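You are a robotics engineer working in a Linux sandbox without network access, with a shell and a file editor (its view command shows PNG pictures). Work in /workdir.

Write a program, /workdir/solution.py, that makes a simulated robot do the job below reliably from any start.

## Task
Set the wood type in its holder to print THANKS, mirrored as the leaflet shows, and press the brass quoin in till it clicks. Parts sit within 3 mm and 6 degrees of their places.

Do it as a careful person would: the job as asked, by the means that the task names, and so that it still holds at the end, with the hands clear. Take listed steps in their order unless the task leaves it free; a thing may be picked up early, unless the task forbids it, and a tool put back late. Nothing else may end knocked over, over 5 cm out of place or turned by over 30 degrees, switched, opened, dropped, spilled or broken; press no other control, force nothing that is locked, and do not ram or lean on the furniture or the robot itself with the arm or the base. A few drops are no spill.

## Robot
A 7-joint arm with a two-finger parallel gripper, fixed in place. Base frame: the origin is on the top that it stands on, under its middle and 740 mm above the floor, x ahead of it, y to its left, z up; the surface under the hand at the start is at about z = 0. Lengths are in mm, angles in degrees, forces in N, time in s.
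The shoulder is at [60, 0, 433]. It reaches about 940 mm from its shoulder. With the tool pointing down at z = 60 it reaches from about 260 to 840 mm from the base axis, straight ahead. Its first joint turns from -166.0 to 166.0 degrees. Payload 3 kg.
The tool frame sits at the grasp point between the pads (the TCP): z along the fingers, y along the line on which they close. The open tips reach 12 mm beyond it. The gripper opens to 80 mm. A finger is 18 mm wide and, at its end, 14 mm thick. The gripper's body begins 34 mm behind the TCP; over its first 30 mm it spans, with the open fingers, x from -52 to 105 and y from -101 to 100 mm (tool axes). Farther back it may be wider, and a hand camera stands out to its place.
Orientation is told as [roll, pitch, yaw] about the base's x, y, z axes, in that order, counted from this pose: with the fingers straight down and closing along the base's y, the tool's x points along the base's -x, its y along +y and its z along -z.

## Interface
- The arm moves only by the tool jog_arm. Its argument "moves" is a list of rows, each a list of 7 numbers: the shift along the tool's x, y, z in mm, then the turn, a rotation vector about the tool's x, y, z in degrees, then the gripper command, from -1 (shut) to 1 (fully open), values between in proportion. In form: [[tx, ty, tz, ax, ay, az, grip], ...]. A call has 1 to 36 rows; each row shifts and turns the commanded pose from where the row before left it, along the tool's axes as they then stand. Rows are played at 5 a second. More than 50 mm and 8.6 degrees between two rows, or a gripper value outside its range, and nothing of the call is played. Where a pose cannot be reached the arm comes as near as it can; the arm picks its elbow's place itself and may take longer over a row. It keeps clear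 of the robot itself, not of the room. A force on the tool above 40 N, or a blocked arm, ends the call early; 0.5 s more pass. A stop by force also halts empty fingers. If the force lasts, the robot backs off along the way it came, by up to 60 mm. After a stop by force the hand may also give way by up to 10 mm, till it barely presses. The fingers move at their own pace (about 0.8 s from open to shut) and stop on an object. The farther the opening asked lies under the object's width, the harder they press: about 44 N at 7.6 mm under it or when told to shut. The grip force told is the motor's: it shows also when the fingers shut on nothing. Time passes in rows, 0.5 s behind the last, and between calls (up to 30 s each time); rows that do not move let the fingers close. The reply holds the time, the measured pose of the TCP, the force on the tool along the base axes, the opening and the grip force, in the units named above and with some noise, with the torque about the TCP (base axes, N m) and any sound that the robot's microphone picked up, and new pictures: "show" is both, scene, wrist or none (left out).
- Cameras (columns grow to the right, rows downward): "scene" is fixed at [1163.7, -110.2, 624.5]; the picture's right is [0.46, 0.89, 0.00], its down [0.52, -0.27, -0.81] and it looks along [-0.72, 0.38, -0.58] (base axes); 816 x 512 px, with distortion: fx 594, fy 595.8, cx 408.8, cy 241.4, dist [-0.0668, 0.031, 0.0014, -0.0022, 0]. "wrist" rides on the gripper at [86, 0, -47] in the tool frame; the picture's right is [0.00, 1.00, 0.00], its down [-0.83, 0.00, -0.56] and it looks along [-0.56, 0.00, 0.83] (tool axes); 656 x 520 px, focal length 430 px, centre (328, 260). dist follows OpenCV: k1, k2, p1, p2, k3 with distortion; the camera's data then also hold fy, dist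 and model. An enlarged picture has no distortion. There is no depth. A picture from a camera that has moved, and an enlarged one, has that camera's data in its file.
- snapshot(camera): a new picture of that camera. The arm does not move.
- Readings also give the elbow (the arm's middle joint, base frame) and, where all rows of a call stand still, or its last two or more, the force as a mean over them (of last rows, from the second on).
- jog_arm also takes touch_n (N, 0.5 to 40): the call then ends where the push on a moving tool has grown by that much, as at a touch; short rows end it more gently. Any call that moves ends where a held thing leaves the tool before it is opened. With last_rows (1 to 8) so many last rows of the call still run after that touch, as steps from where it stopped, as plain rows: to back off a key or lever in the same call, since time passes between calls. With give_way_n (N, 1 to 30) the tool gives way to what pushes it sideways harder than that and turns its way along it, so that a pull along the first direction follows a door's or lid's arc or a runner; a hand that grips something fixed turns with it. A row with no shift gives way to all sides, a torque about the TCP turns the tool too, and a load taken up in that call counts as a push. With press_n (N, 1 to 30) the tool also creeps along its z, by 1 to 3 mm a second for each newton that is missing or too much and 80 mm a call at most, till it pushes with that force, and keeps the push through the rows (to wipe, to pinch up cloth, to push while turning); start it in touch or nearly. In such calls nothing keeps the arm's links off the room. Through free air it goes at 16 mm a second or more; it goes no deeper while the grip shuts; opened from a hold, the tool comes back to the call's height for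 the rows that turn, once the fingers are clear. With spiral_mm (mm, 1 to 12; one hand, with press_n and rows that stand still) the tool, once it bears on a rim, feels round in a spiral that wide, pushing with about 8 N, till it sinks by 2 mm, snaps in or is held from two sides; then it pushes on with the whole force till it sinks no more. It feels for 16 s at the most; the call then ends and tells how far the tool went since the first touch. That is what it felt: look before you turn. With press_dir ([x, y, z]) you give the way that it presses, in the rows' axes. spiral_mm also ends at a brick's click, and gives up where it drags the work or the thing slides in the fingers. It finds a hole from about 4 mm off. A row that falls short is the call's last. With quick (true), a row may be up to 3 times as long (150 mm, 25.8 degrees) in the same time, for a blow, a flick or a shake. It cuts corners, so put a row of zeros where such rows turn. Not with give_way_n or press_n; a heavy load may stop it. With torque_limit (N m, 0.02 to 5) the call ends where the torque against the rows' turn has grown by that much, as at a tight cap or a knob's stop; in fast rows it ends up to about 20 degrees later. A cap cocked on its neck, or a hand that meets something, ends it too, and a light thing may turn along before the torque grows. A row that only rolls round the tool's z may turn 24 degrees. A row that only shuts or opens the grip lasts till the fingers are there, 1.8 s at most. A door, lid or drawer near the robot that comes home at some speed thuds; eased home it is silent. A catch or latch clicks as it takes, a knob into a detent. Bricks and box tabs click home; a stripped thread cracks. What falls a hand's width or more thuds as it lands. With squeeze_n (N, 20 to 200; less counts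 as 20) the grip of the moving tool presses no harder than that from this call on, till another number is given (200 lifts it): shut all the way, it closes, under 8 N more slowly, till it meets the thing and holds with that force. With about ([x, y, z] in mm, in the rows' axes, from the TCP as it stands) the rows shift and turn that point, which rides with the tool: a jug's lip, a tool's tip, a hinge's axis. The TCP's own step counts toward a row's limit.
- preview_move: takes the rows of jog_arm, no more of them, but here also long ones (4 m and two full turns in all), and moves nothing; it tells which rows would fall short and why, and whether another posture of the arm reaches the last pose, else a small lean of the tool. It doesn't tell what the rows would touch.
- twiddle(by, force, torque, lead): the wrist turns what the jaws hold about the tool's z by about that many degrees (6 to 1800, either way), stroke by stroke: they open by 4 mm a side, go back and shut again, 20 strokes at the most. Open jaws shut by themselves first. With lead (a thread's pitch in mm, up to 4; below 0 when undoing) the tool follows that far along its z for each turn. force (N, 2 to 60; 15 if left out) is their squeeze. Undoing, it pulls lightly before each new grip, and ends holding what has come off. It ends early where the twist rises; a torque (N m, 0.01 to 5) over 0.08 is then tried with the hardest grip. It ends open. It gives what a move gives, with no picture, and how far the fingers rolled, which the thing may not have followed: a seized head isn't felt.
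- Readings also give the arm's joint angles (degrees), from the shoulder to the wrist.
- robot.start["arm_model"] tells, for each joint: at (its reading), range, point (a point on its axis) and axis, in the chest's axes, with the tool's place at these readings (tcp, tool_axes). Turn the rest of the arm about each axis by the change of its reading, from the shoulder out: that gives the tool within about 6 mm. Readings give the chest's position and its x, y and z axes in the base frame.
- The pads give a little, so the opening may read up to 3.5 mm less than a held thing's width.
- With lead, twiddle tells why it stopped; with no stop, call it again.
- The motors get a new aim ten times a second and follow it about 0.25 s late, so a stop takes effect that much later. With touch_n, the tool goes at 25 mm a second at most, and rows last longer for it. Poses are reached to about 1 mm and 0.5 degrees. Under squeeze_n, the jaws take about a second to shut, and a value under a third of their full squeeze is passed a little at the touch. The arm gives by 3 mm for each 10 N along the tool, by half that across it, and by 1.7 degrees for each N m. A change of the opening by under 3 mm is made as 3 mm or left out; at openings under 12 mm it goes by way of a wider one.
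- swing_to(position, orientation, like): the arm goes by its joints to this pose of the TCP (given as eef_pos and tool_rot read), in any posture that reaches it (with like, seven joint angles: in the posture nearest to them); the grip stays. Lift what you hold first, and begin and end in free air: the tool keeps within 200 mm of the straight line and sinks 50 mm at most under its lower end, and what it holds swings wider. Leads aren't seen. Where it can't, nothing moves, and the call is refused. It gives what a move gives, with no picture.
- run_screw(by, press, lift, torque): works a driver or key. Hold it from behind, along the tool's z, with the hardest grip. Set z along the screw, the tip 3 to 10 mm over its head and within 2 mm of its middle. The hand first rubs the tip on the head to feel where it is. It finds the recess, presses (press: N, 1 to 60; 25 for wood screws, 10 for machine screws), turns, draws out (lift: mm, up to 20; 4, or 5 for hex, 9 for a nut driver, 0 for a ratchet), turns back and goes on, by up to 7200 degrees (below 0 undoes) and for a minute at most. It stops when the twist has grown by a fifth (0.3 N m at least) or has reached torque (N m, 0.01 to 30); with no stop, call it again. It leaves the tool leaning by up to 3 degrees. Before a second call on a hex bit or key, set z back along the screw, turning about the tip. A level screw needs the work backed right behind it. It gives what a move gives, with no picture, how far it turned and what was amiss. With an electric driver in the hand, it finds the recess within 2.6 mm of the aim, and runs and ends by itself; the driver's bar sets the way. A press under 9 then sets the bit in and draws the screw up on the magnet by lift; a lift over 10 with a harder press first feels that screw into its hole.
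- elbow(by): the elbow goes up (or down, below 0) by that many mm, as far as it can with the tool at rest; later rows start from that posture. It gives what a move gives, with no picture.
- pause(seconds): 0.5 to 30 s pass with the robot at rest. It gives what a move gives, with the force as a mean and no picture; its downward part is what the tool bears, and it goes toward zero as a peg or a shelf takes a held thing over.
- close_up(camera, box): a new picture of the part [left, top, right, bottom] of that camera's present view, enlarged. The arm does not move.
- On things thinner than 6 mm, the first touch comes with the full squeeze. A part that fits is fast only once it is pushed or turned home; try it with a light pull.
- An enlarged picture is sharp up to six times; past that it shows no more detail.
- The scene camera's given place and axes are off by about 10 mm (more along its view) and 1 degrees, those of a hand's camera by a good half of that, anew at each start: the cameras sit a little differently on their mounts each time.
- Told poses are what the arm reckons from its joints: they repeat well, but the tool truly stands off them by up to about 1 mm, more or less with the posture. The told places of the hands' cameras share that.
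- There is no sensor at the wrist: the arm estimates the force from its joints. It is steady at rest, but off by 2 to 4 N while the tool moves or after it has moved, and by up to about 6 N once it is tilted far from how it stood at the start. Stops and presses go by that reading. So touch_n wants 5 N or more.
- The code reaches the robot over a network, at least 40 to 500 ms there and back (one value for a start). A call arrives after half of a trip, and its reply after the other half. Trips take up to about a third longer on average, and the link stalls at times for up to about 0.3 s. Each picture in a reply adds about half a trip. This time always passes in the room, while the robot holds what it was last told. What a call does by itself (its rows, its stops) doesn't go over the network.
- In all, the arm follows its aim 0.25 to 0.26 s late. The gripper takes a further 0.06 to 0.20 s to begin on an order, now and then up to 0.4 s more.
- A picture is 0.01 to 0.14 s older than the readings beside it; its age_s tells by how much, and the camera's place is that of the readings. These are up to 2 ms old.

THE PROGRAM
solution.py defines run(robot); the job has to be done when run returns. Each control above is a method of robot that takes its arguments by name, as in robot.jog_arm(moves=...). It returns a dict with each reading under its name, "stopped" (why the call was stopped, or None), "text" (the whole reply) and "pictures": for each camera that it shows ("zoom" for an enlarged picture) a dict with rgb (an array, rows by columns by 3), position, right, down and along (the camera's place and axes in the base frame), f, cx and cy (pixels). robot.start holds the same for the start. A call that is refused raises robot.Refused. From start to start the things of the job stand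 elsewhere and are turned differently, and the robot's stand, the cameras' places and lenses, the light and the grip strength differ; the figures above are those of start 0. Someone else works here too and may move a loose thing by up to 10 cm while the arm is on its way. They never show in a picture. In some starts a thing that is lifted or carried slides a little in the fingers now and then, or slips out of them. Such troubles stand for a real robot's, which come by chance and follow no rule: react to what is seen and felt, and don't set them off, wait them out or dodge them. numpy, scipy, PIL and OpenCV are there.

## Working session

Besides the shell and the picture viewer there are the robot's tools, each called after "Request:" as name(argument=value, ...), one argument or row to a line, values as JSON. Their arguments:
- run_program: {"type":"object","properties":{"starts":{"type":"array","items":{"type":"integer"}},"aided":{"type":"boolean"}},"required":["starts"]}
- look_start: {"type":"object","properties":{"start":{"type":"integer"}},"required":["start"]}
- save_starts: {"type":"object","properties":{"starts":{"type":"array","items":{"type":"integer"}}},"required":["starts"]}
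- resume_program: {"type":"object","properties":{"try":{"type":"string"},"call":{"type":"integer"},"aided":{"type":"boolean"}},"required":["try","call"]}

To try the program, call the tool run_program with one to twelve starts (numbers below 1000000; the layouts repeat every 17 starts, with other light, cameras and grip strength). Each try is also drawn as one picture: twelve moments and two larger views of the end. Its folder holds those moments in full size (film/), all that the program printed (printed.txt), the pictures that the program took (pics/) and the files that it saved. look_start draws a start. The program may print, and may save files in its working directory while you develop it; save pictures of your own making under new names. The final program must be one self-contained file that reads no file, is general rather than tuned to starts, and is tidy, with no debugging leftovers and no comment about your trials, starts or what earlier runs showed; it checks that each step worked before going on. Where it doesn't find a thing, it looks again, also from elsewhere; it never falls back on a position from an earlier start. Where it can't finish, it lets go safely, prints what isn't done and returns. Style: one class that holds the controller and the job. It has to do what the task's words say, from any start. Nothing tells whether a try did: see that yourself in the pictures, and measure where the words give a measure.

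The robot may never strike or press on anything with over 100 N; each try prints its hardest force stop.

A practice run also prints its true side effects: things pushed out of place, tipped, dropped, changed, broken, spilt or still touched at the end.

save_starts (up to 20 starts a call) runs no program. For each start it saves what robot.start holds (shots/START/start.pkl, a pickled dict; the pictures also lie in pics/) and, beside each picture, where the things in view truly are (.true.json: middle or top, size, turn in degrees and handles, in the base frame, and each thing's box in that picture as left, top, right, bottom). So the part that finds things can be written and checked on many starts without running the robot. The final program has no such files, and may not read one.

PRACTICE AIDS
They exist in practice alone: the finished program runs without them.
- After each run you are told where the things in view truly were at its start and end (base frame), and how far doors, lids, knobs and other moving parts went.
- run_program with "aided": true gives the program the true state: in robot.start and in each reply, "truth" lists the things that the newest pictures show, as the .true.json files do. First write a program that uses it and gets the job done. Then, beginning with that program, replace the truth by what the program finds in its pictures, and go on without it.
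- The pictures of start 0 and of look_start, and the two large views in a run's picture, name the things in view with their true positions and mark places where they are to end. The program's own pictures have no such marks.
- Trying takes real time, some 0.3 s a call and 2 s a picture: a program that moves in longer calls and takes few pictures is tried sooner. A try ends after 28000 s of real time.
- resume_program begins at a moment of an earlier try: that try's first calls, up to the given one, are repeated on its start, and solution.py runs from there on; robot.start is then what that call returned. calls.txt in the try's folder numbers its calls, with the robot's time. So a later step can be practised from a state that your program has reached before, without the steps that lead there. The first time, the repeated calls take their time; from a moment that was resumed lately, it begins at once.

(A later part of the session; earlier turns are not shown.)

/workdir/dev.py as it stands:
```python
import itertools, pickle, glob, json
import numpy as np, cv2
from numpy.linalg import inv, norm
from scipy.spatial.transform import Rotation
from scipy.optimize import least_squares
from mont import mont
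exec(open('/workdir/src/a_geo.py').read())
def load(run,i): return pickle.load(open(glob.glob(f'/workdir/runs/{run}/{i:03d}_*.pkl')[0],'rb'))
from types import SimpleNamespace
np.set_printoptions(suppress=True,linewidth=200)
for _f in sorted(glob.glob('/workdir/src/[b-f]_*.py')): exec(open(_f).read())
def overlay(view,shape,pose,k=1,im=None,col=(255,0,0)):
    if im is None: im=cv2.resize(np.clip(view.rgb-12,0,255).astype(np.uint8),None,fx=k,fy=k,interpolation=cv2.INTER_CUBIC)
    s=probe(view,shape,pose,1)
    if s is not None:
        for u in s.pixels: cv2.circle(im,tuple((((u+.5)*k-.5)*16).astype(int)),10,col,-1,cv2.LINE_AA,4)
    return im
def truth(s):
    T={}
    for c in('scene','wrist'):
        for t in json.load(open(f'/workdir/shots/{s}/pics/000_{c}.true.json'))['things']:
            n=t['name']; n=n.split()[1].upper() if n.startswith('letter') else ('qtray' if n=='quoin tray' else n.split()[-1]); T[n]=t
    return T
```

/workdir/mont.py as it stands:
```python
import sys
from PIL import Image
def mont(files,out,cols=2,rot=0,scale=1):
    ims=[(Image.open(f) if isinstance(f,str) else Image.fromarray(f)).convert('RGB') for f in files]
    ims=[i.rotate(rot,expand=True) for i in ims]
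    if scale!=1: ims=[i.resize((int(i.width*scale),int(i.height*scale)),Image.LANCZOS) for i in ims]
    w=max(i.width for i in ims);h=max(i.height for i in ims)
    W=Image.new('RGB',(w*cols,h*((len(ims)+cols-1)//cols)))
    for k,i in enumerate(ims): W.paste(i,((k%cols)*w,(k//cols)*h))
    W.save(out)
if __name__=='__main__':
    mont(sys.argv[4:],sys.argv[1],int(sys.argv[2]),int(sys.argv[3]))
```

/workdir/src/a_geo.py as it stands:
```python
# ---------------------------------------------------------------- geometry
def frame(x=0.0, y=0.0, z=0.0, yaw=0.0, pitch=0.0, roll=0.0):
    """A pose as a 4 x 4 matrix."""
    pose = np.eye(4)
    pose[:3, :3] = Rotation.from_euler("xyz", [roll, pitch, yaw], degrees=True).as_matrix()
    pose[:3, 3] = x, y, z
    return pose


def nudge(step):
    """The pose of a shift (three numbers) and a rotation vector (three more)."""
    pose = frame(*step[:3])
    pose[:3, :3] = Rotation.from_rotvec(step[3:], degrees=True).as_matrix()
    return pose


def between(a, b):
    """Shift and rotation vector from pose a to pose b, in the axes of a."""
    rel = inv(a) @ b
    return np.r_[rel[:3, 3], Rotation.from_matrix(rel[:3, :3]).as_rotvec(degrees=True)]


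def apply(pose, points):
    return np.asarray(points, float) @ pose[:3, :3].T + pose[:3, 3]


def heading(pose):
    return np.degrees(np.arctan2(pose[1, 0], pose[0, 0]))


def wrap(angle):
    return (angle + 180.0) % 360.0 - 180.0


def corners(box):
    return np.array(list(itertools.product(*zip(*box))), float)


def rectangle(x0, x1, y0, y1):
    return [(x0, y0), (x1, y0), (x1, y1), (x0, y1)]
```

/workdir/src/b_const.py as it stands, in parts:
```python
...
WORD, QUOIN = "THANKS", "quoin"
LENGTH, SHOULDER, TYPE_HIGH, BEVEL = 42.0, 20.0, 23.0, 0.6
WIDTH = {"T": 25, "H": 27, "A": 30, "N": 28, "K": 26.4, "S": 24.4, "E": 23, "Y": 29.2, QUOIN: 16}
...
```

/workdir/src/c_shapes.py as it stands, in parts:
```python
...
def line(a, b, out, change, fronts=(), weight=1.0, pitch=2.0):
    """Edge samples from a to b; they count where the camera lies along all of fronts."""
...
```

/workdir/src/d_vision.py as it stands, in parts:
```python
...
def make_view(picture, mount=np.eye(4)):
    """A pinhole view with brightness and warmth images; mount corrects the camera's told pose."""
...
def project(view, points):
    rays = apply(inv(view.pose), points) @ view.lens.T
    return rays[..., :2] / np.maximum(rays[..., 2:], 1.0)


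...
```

View /tmp/a.png

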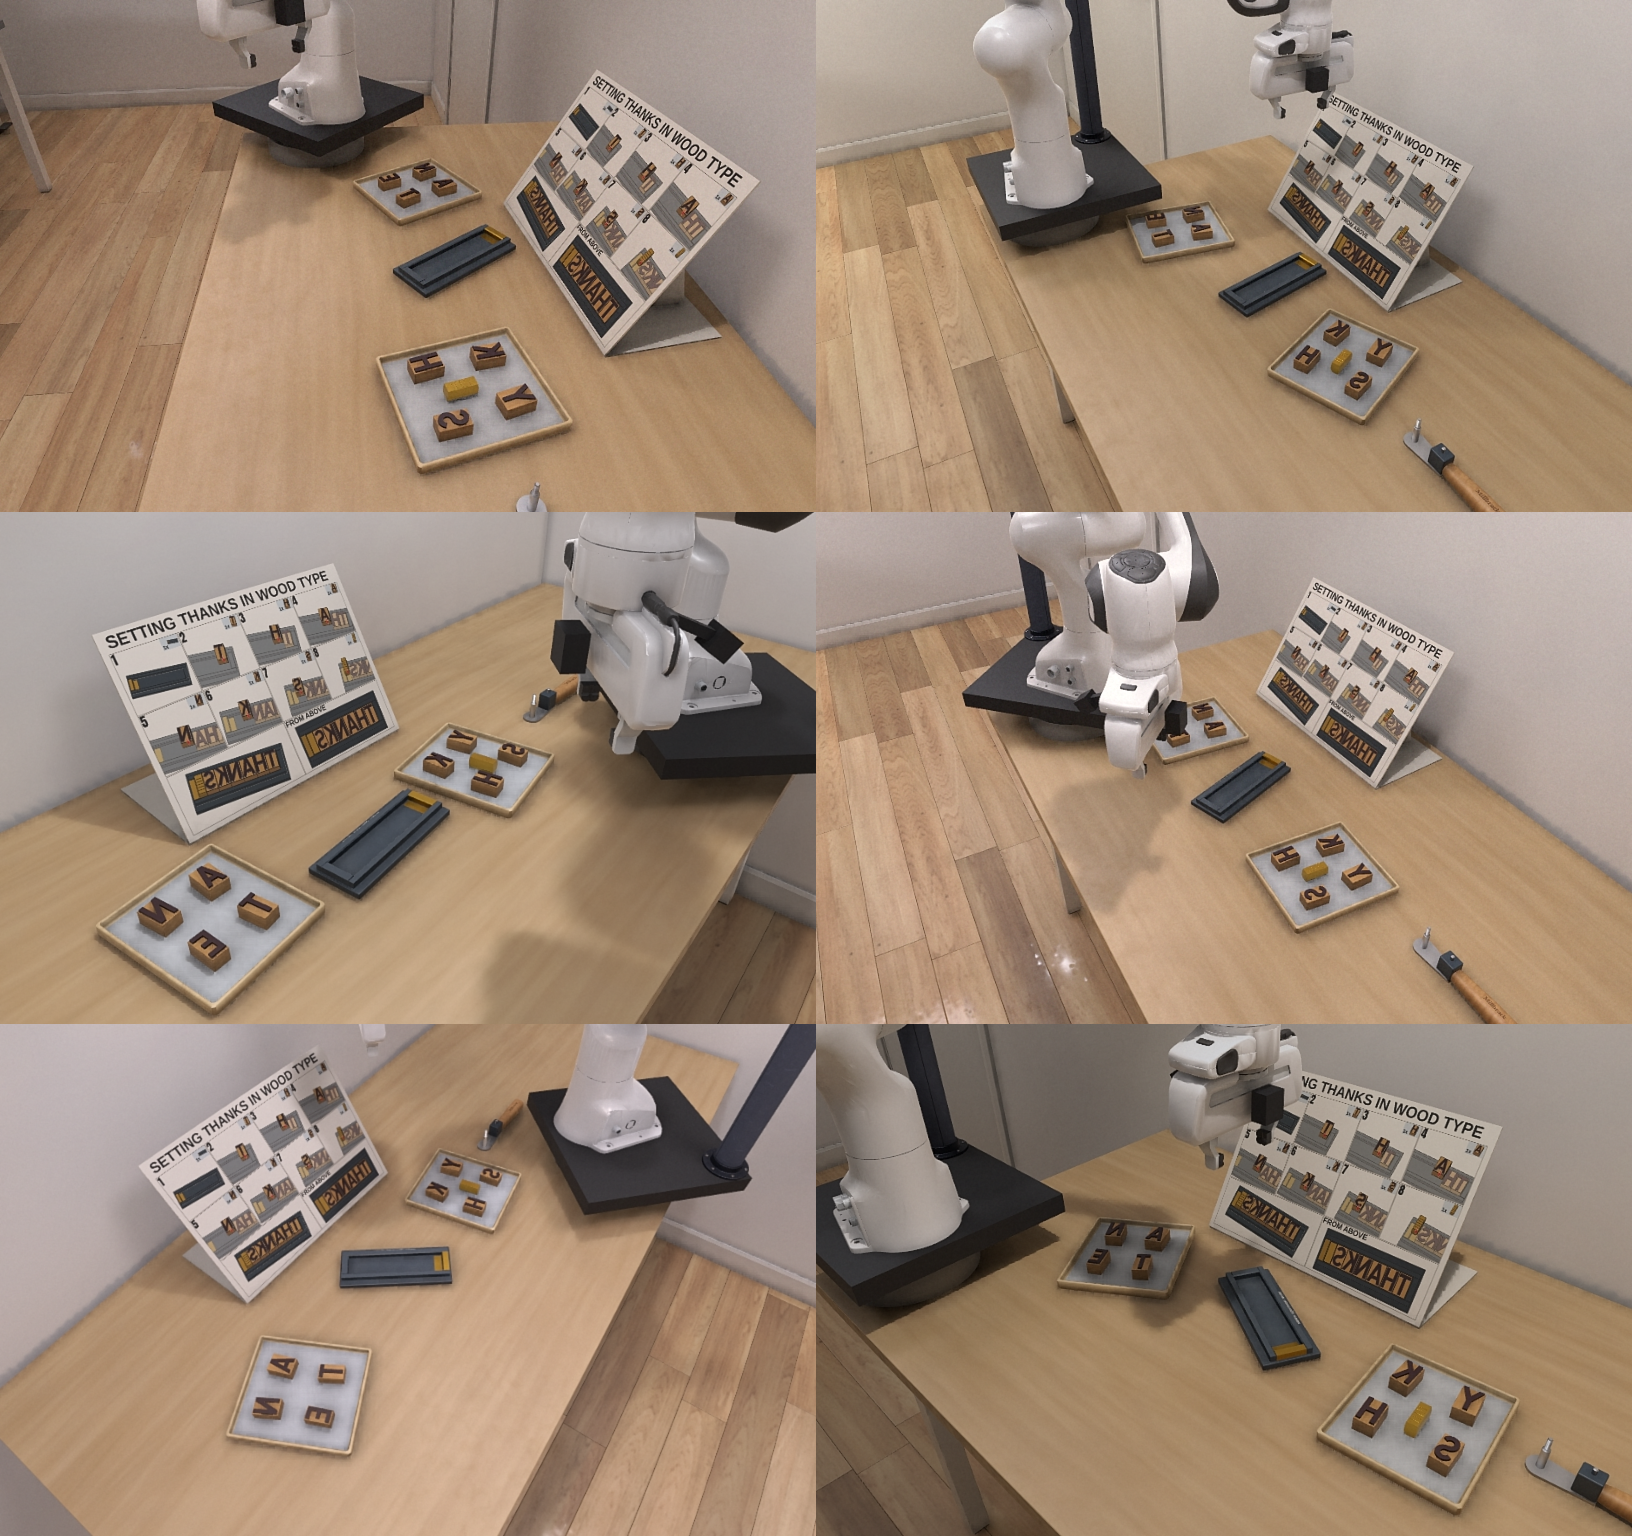

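```bash
cd /workdir; python3 - <<'E'
from dev import *
def bp(s,u,z):
    d=pickle.load(open(f'shots/{s}/start.pkl','rb')); p=d['pictures']['scene']; v=make_view(p)
    n=cv2.undistortPoints(np.float32([[u]]),v.lens,np.array(p['dist']))[0,0]; r=v.pose[:3,:3]@np.r_[n,1]; c=v.pose[:3,3]; return (c+r*(z-c[2])/r[2]).round()
for s,us in [(1,[(213,100),(322,142),(424,93)]),(3,[(151,158),(185,226),(345,183)]),(5,[(660,247),(790,143)]),(12,[(146,181),(340,190)]),(14,[(527,69),(590,177),(750,152),(665,52)]),(10,[(55,277),(248,172)])]:
    print(s,[bp(s,u,100) for u in us])
ims=[]
for s in (3,4,8,0):
    d=pickle.load(open(f'shots/{s}/start.pkl','rb')); v=make_view(d['pictures']['scene']); im=np.clip((v.rgb-12)*1.4,0,255).astype(np.uint8); im=cv2.resize(im,None,fx=2.5,fy=2.5,interpolation=cv2.INTER_CUBIC)
    for c in corners([(-170,-100,75),(170,245,100)]): cv2.circle(im,tuple((project(v,c)*2.5).astype(int)),3,(255,0,0),-1)
    c=(project(v,[100,130,50])*2.5).astype(int); ims.append(im[max(0,c[1]-250):c[1]+250,max(0,c[0]-400):c[0]+400])
mont(ims,'/tmp/a.png',2)
E
```

```text
1 [array([-267.,  -85.,  100.]), array([116., -96., 100.]), array([104., 263., 100.])]
3 [array([-180., -125.,  100.]), array([ 158., -123.,  100.]), array([148., 219., 100.])]
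5 [array([159., 215., 100.]), array([-217., -106.,  100.])]
12 [array([-180., -153.,  100.]), array([229., -76., 100.])]
14 [array([ 113., -152.,  100.]), array([104., 198., 100.]), array([-253.,  190.,  100.]), array([-247., -163.,  100.])]
10 [array([ 207., -134.,  100.]), array([167., 204., 100.])]
```

View /tmp/a.png

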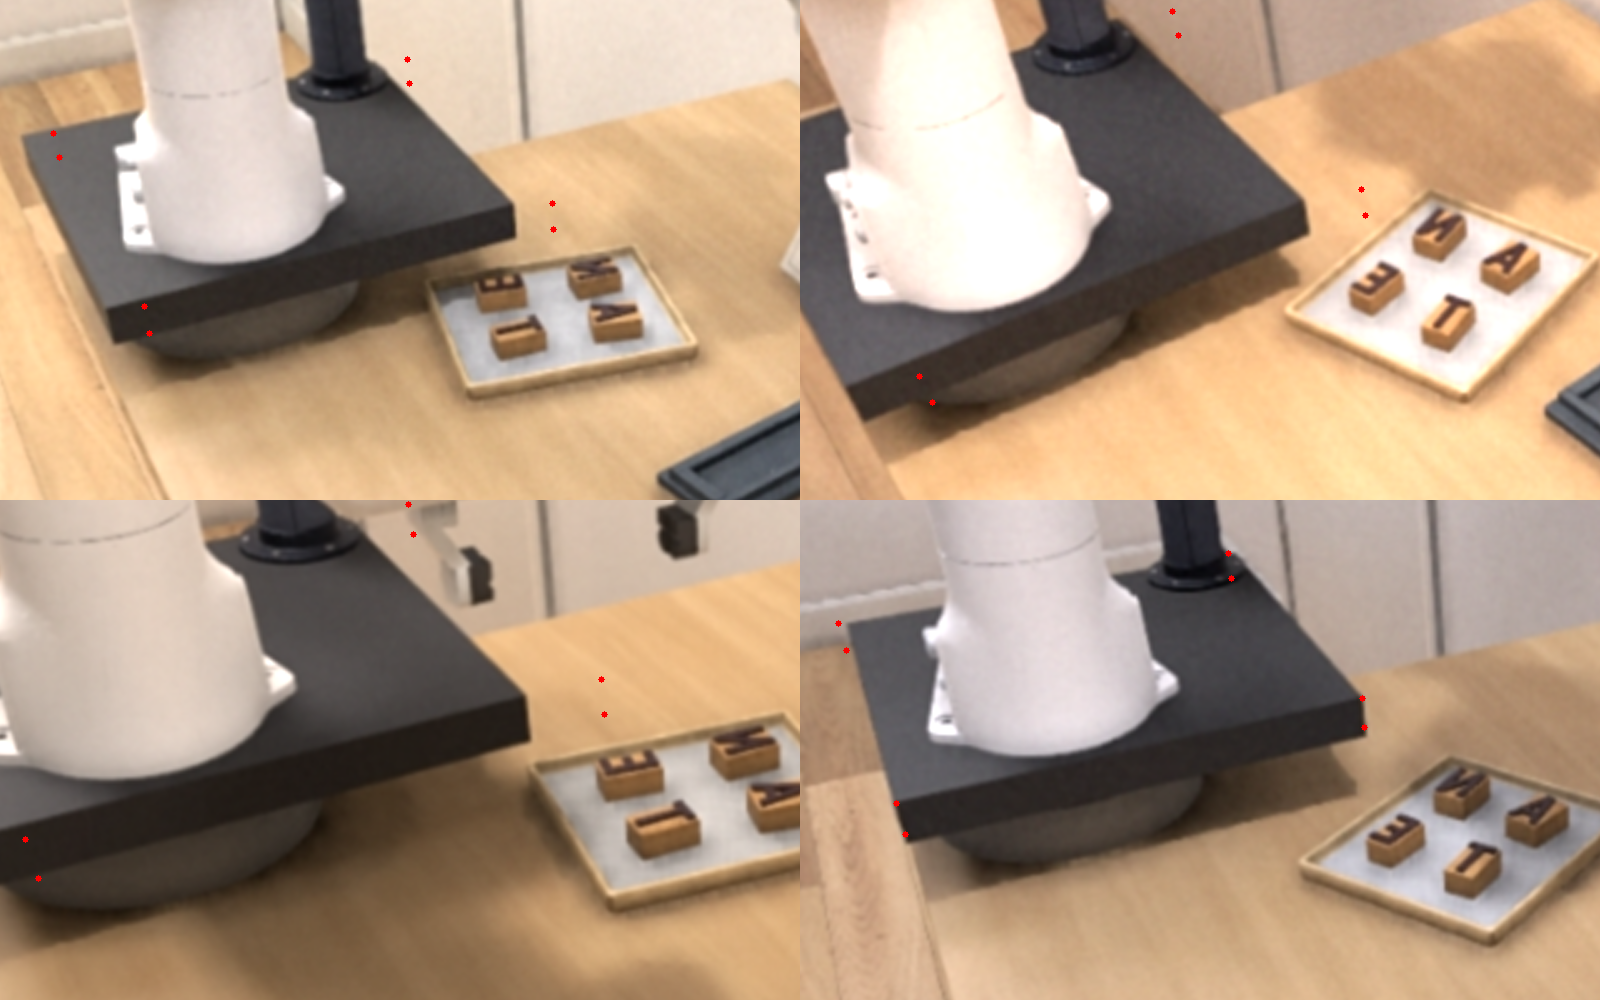

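```bash
cd /workdir; cat > src/_head.py <<'E'
"""Sets the wood type for THANKS in its holder and presses the brass quoin home.

The hand camera finds the things by their colour patterns and measures them by fitting edge
models; its mount is calibrated on the holder first. Each part is taken by its ends, lined up
with the channel by eye, set down by touch and checked in a picture.

Poses are 4 x 4 matrices in the base frame, in mm and degrees. The "hand" frame is the tool
frame turned so that z points from the fingertips to the wrist and x away from the camera.
"""
import itertools
from types import SimpleNamespace

import cv2
import numpy as np
from numpy.linalg import inv, norm
from scipy.optimize import least_squares
from scipy.spatial.transform import Rotation
E
cat >> src/a_geo.py <<'E'


def lifted(pose, height):
    return frame(z=height) @ pose


def solid(pose, box, margin=0.0):
    """A box as four rows: its centre and its three half edges."""
    low, high = np.array(box, float)
    halves = ((high - low) / 2 + margin)[:, None] * pose[:3, :3].T
    return np.vstack([apply(pose, (low + high) / 2), halves])


def collide(ones, others):
    """Whether any solid of one list cuts any of the other, by separating axes."""
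    a, b = np.broadcast_arrays(np.array(ones)[:, None], np.array(others)[None])
    near = (abs(a[..., 0, :] - b[..., 0, :])
            < (abs(a[..., 1:, :]) + abs(b[..., 1:, :])).sum(axis=2)).all(axis=2)
    a, b = a[near], b[near]
    edges = np.concatenate([a[:, 1:], b[:, 1:]], axis=1)
    crossed = np.cross(a[:, 1:, None], b[:, None, 1:]).reshape(-1, 9, 3)
    axes = np.concatenate([edges, crossed], axis=1).transpose(0, 2, 1)
    apart = abs((a[:, :1] - b[:, :1]) @ axes)[:, 0] > abs(edges @ axes).sum(axis=1) + 1e-6
    return not apart.any(axis=1).all()
E
cat >> src/b_const.py <<'E'
TO_TOOL = np.diag([-1.0, 1.0, -1.0, 1.0])
PLATE = [(-190, -140, 75), (160, 210, 100)]
FOOT = [(-190, -85, 100), (140, 85, 520)]
# The gripper's body, the box on its side, the camera and the wrist, in the hand frame.
HAND_BOXES = [[(-32, -101, 34), (32, 101, 125)], [(32, -21, 34), (52, 21, 85)],
              [(-116, -22, 36), (-65, 22, 85)], [(-60, -60, 100), (60, 60, 270)]]
FLANGE, WRIST_OFFSET = 207.0, 88.0
STRETCH, WRIST_TURN = (228.0, 714.0), (-112.0, 201.0)
TIP_HEIGHT, HOVER = 10.5, 48.0
E
cat > src/e_hand.py <<'E'
# ---------------------------------------------------------------- the hand
def finger_boxes(opening):
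    half = opening / 2
    return [np.sort([(-x, side * half, low), (x, side * (half + thick), high)], axis=0)
            for side in (-1, 1) for x, thick, low, high in ((9, 14, -12, 8), (10.5, 27, 8, 34))]


def make_grasps(name):
    """The ways to take an upright part, plainest first.

    approach and hold are the hand's pose in the part's frame before and after the jaws shut;
    they differ where the jaws twist the part into line. The fingertips stay above the rails.
    """
    grasps = []
    for side, pitch, twist, slide in itertools.product(
            (0, 180, 90, 270), (0, 8, -8, 15, -15, -20, 22, 30, 36), (0, 10, -10, 20, -20),
            (0, -3, 3, -6, 6)):
        by_ends = side % 180 == 0
        if twist and slide or name == QUOIN and by_ends and abs(slide) > 3:
            continue
        lean = np.radians(abs(pitch))
        height = TIP_HEIGHT + 12 * np.cos(lean) + 9 * np.sin(lean)
        span, other = (LENGTH, WIDTH[name]) if by_ends else (WIDTH[name], LENGTH)
        place = frame(yaw=side) @ frame(slide * (1 if by_ends else 2), 0, height)
        grasps.append(SimpleNamespace(
            approach=place @ frame(yaw=twist, pitch=pitch), hold=place @ frame(pitch=pitch),
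            span=span, opening=span + 16 + other * np.sin(np.radians(abs(twist))),
            by_ends=by_ends, cost=abs(pitch) * (1.5 if pitch < 0 else 1) + 2.5 * abs(twist)
            + 4 * abs(slide)))
    return sorted(grasps, key=lambda grasp: grasp.cost)
E
cat > build.py <<'E'
import glob,sys,re
final='final' in sys.argv
extra=[a for a in sys.argv[1:] if a.endswith('.py')]
parts=[open(f).read().strip('\n') for f in ['src/_head.py']+sorted(glob.glob('src/[a-z]_*.py'))]
if not final: parts+=[open('dbg.py').read()]+[open(f).read() for f in extra]
s='\n\n\n'.join(parts)+'\n'
if final: s=''.join(l for l in s.splitlines(True) if '#DBG' not in l)
open('solution.py','w').write(s); compile(s,'solution.py','exec'); print(len(s.splitlines()),'lines')
E
python3 - <<'E'
from dev import *
FL=np.diag([-1.,1,-1,1])
for s in (0,1,2,3,5,22,1000):
    d=pickle.load(open(f'shots/{s}/start.pkl','rb')); r,p,y=d['tool_rot']; h=frame(*d['eef_pos'],y,p,r); v=make_view(d['pictures']['wrist'])
    print(d['eef_pos'],d['tool_rot'],between(FL@frame(86,0,-47.7,0,-34.2)@frame(yaw=90),inv(h)@v.told).round(2),v.lens[0,0],v.lens[:2,2],d['pictures']['wrist'].get('dist'))
E
head -c 1500 runs/005_start5/calls.txt; tail -c 2500 runs/005_start5/printed.txt
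```

```text
[438.7, 325.5, 348.3] [0.0, 0.0, 0.0] [-0.7   0.17 -0.25  0.05  0.03 -0.  ] 429.5 [327.5 259.5] None
[280.1, -319.4, 347.5] [-0.1, -0.2, -0.1] [ 0.37  0.06 -0.32  0.04 -0.06  0.04] 429.5 [327.5 259.5] None
[407.1, -263.6, 303.1] [0.0, 0.0, 0.0] [-0.3   0.38  0.5   0.1   0.04 -0.  ] 429.5 [327.5 259.5] None
[394.7, 394.2, 330.6] [0.0, 0.0, -0.1] [-0.15  0.33 -0.14 -0.01 -0.04 -0.02] 429.5 [327.5 259.5] None
[342.9, 436.8, 305.6] [0.0, 0.0, 0.0] [ 0.3  -0.2   0.11 -0.01  0.    0.05] 429.5 [327.5 259.5] None
[464.8, 116.8, 341.8] [0.0, 0.0, 0.0] [ 0.   -0.22 -0.39 -0.03 -0.06 -0.09] 429.5 [327.5 259.5] None
[468.8, 40.1, 315.7] [0.0, 0.0, 0.0] [ 0.3  -0.14  0.03  0.03 -0.   -0.01] 429.5 [327.5 259.5] None
1 1.4 s jog_arm
2 3.6 s jog_arm
3 4.7 s pause
4 4.8 s snapshot
5 5.0 s snapshot
6 7.6 s jog_arm
7 8.7 s pause
8 8.8 s snapshot
9 12.0 s jog_arm
10 13.1 s pause
11 13.2 s snapshot
12 16.2 s jog_arm
13 17.3 s pause
14 17.6 s snapshot
15 21.1 s jog_arm
16 22.2 s pause
17 22.3 s snapshot
18 26.3 s jog_arm
19 27.4 s pause
20 27.5 s snapshot
21 27.7 s close_up
22 30.5 s jog_arm
23 31.6 s pause
24 31.7 s snapshot
25 31.9 s close_up
26 34.7 s jog_arm
27 35.8 s pause
28 35.9 s snapshot
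29 36.0 s close_up
30 38.9 s jog_arm
31 40.0 s pause
32 40.1 s snapshot
33 40.2 s close_up
34 43.1 s jog_arm
35 44.2 s pause
36 44.3 s snapshot
37 44.4 s close_up
38 47.3 s jog_arm
39 48.4 s pause
40 48.5 s snapshot
41 48.6 s close_up
42 51.5 s jog_arm
43 52.6 s pause
44 52.6 s snapshot
45 52.8 s close_up
46 55.7 s jog_arm
47 56.8 s pause
48 56.9 s snapshot
49 57.0 s close_up
50 59.9 s jog_arm
51 61.0 s pause
52 61.0 s snapshot
53 61.2 s close_up
54 64.1 s jog_arm
55 65.2 s pause
56 65.3 s snapshot
57 65.4 s close_up
58 67.3 s jog_arm
59 68.4 s pause
60 68.5 s snapshot
61 68.6 s close_up
62 72.0 s jog_arm
63 73.1 s pause
64 73.2 s snapshot
65 73.4 s close_up
66 75.8 s jog_arm
67 77.0 s jog_arm
68 77.1 s snapshot
69 77.3 s close_up
70 78.9 s jog_arm
71 79.0 s snapshot
72 79.2 s close_up
73 80.6 s jog_arm
74 80.7 s snapshot
75 80.8 s close_up
76 82.5 s jog_arm
77 82.6 s snapshot
78 82.7 s close_up
79 82.8 s preview_move
80 83.0 s preview_move
81 83.1 s preview_move
82 83.2 s preview_move
83 83.3 s preview.6] [0.2, -0.2, -59.9] [-0.5, -1.1, -0.3] None [36.9, 10.4, -0.8, 169.4, 72.4, -0.1, 23.5]
go [417.9  81.  109.4] [ 0 34  0] -> [418.1, 80.7, 109.1] [-0.5, 34.1, -0.2] [-0.6, -1.2, 0.8] None [29.1, 29.2, -16.7, 135.2, 18.2, 52.3, -3.8]
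go [363.6  99.1 136.4] [  0   0 -60] -> [363.8, 99.0, 137.2] [0.3, 0.3, -59.9] [-0.7, 0.0, 0.2] None [44.2, 13.2, -13.7, 164.1, 49.8, 4.4, 41.1]
go [435.9   8.  111.4] [ 0 34  0] -> [435.4, 7.3, 110.3] [-0.1, 34.4, -0.4] [-0.7, -0.2, 0.7] None [23.8, 30.7, -20.9, 133.3, 14.9, 53.6, -9.9]
go [381.6  26.1 138.4] [  0   0 -60] -> [381.7, 26.0, 139.1] [0.0, -0.2, -59.9] [-0.7, -0.2, 0.3] None [35.1, 13.1, -18.1, 163.9, 47.8, 5.3, 29.7]
go [340.  107.6 129.7] [  0 -12 -38] -> [339.2, 107.5, 129.9] [0.2, -11.9, -38.0] [-0.5, -0.8, -0.4] None [45.5, 18.2, -2.9, 168.4, 51.4, -13.8, 29.9]
go [347.4  47.  129.7] [  0 -12  52] -> [347.1, 46.5, 129.2] [-0.1, -12.0, 52.2] [-0.1, 0.6, 0.1] None [-41.1, 22.9, 47.1, 174.1, 22.9, -19.6, -72.0]
go [450   0 250] [0 0 0] -> [449.9, 1.2, 251.0] [-0.4, 0.0, -0.1] [-0.7, -0.9, -0.8] None [-29.5, -7.4, 31.3, 157.9, 7.2, 28.7, -4.7]
[805, 379, 29] [0, 0, 56] {'stopped': None, 'text': 'would fall short: row 8, 9 (row 8: the arm is stretched; short by 58.0 mm and 6.0 degrees; no clear posture reaches the last pose from here)', 'would fall short': 'row 8, 9 (row 8: the arm is stretched; short by 58.0 mm and 6.0 degrees; no clear posture reaches the last pose from here)', 'pictures': {}}
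[797, 375, 29] [0, -20, 40] {'stopped': None, 'text': 'every row is in reach', 'every row is in reach': '', 'pictures': {}}
[805, 379, 29] [0, 33, 205] {'stopped': None, 'text': 'every row is in reach', 'every row is in reach': '', 'pictures': {}}
[250, 0, 29] [0, 0, 0] {'stopped': None, 'text': "would fall short: row 3, 4 (row 3: the arm would meet the robot's body; short by 8.0 mm and 0.0 degrees; no clear posture reaches the last pose from here; it does with the tool turned by [-11.0, 11.0, 0.0] degrees about the base axes)", 'would fall short': "row 3, 4 (row 3: the arm would meet the robot's body; short by 8.0 mm and 0.0 degrees; no clear posture reaches the last pose from here; it does with the tool turned by [-11.0, 11.0, 0.0] degrees about the base axes)", 'pictures': {}}
[250, 0, 29] [0, 0, 180] {'stopped': None, 'text': 'every row is in reach', 'every row is in reach': '', 'pictures': {}}
[450, 0, 100] [0, 0, -130] {'stopped': None, 'text': 'every row is in reach', 'every row is in reach': '', 'pictures': {}}
```

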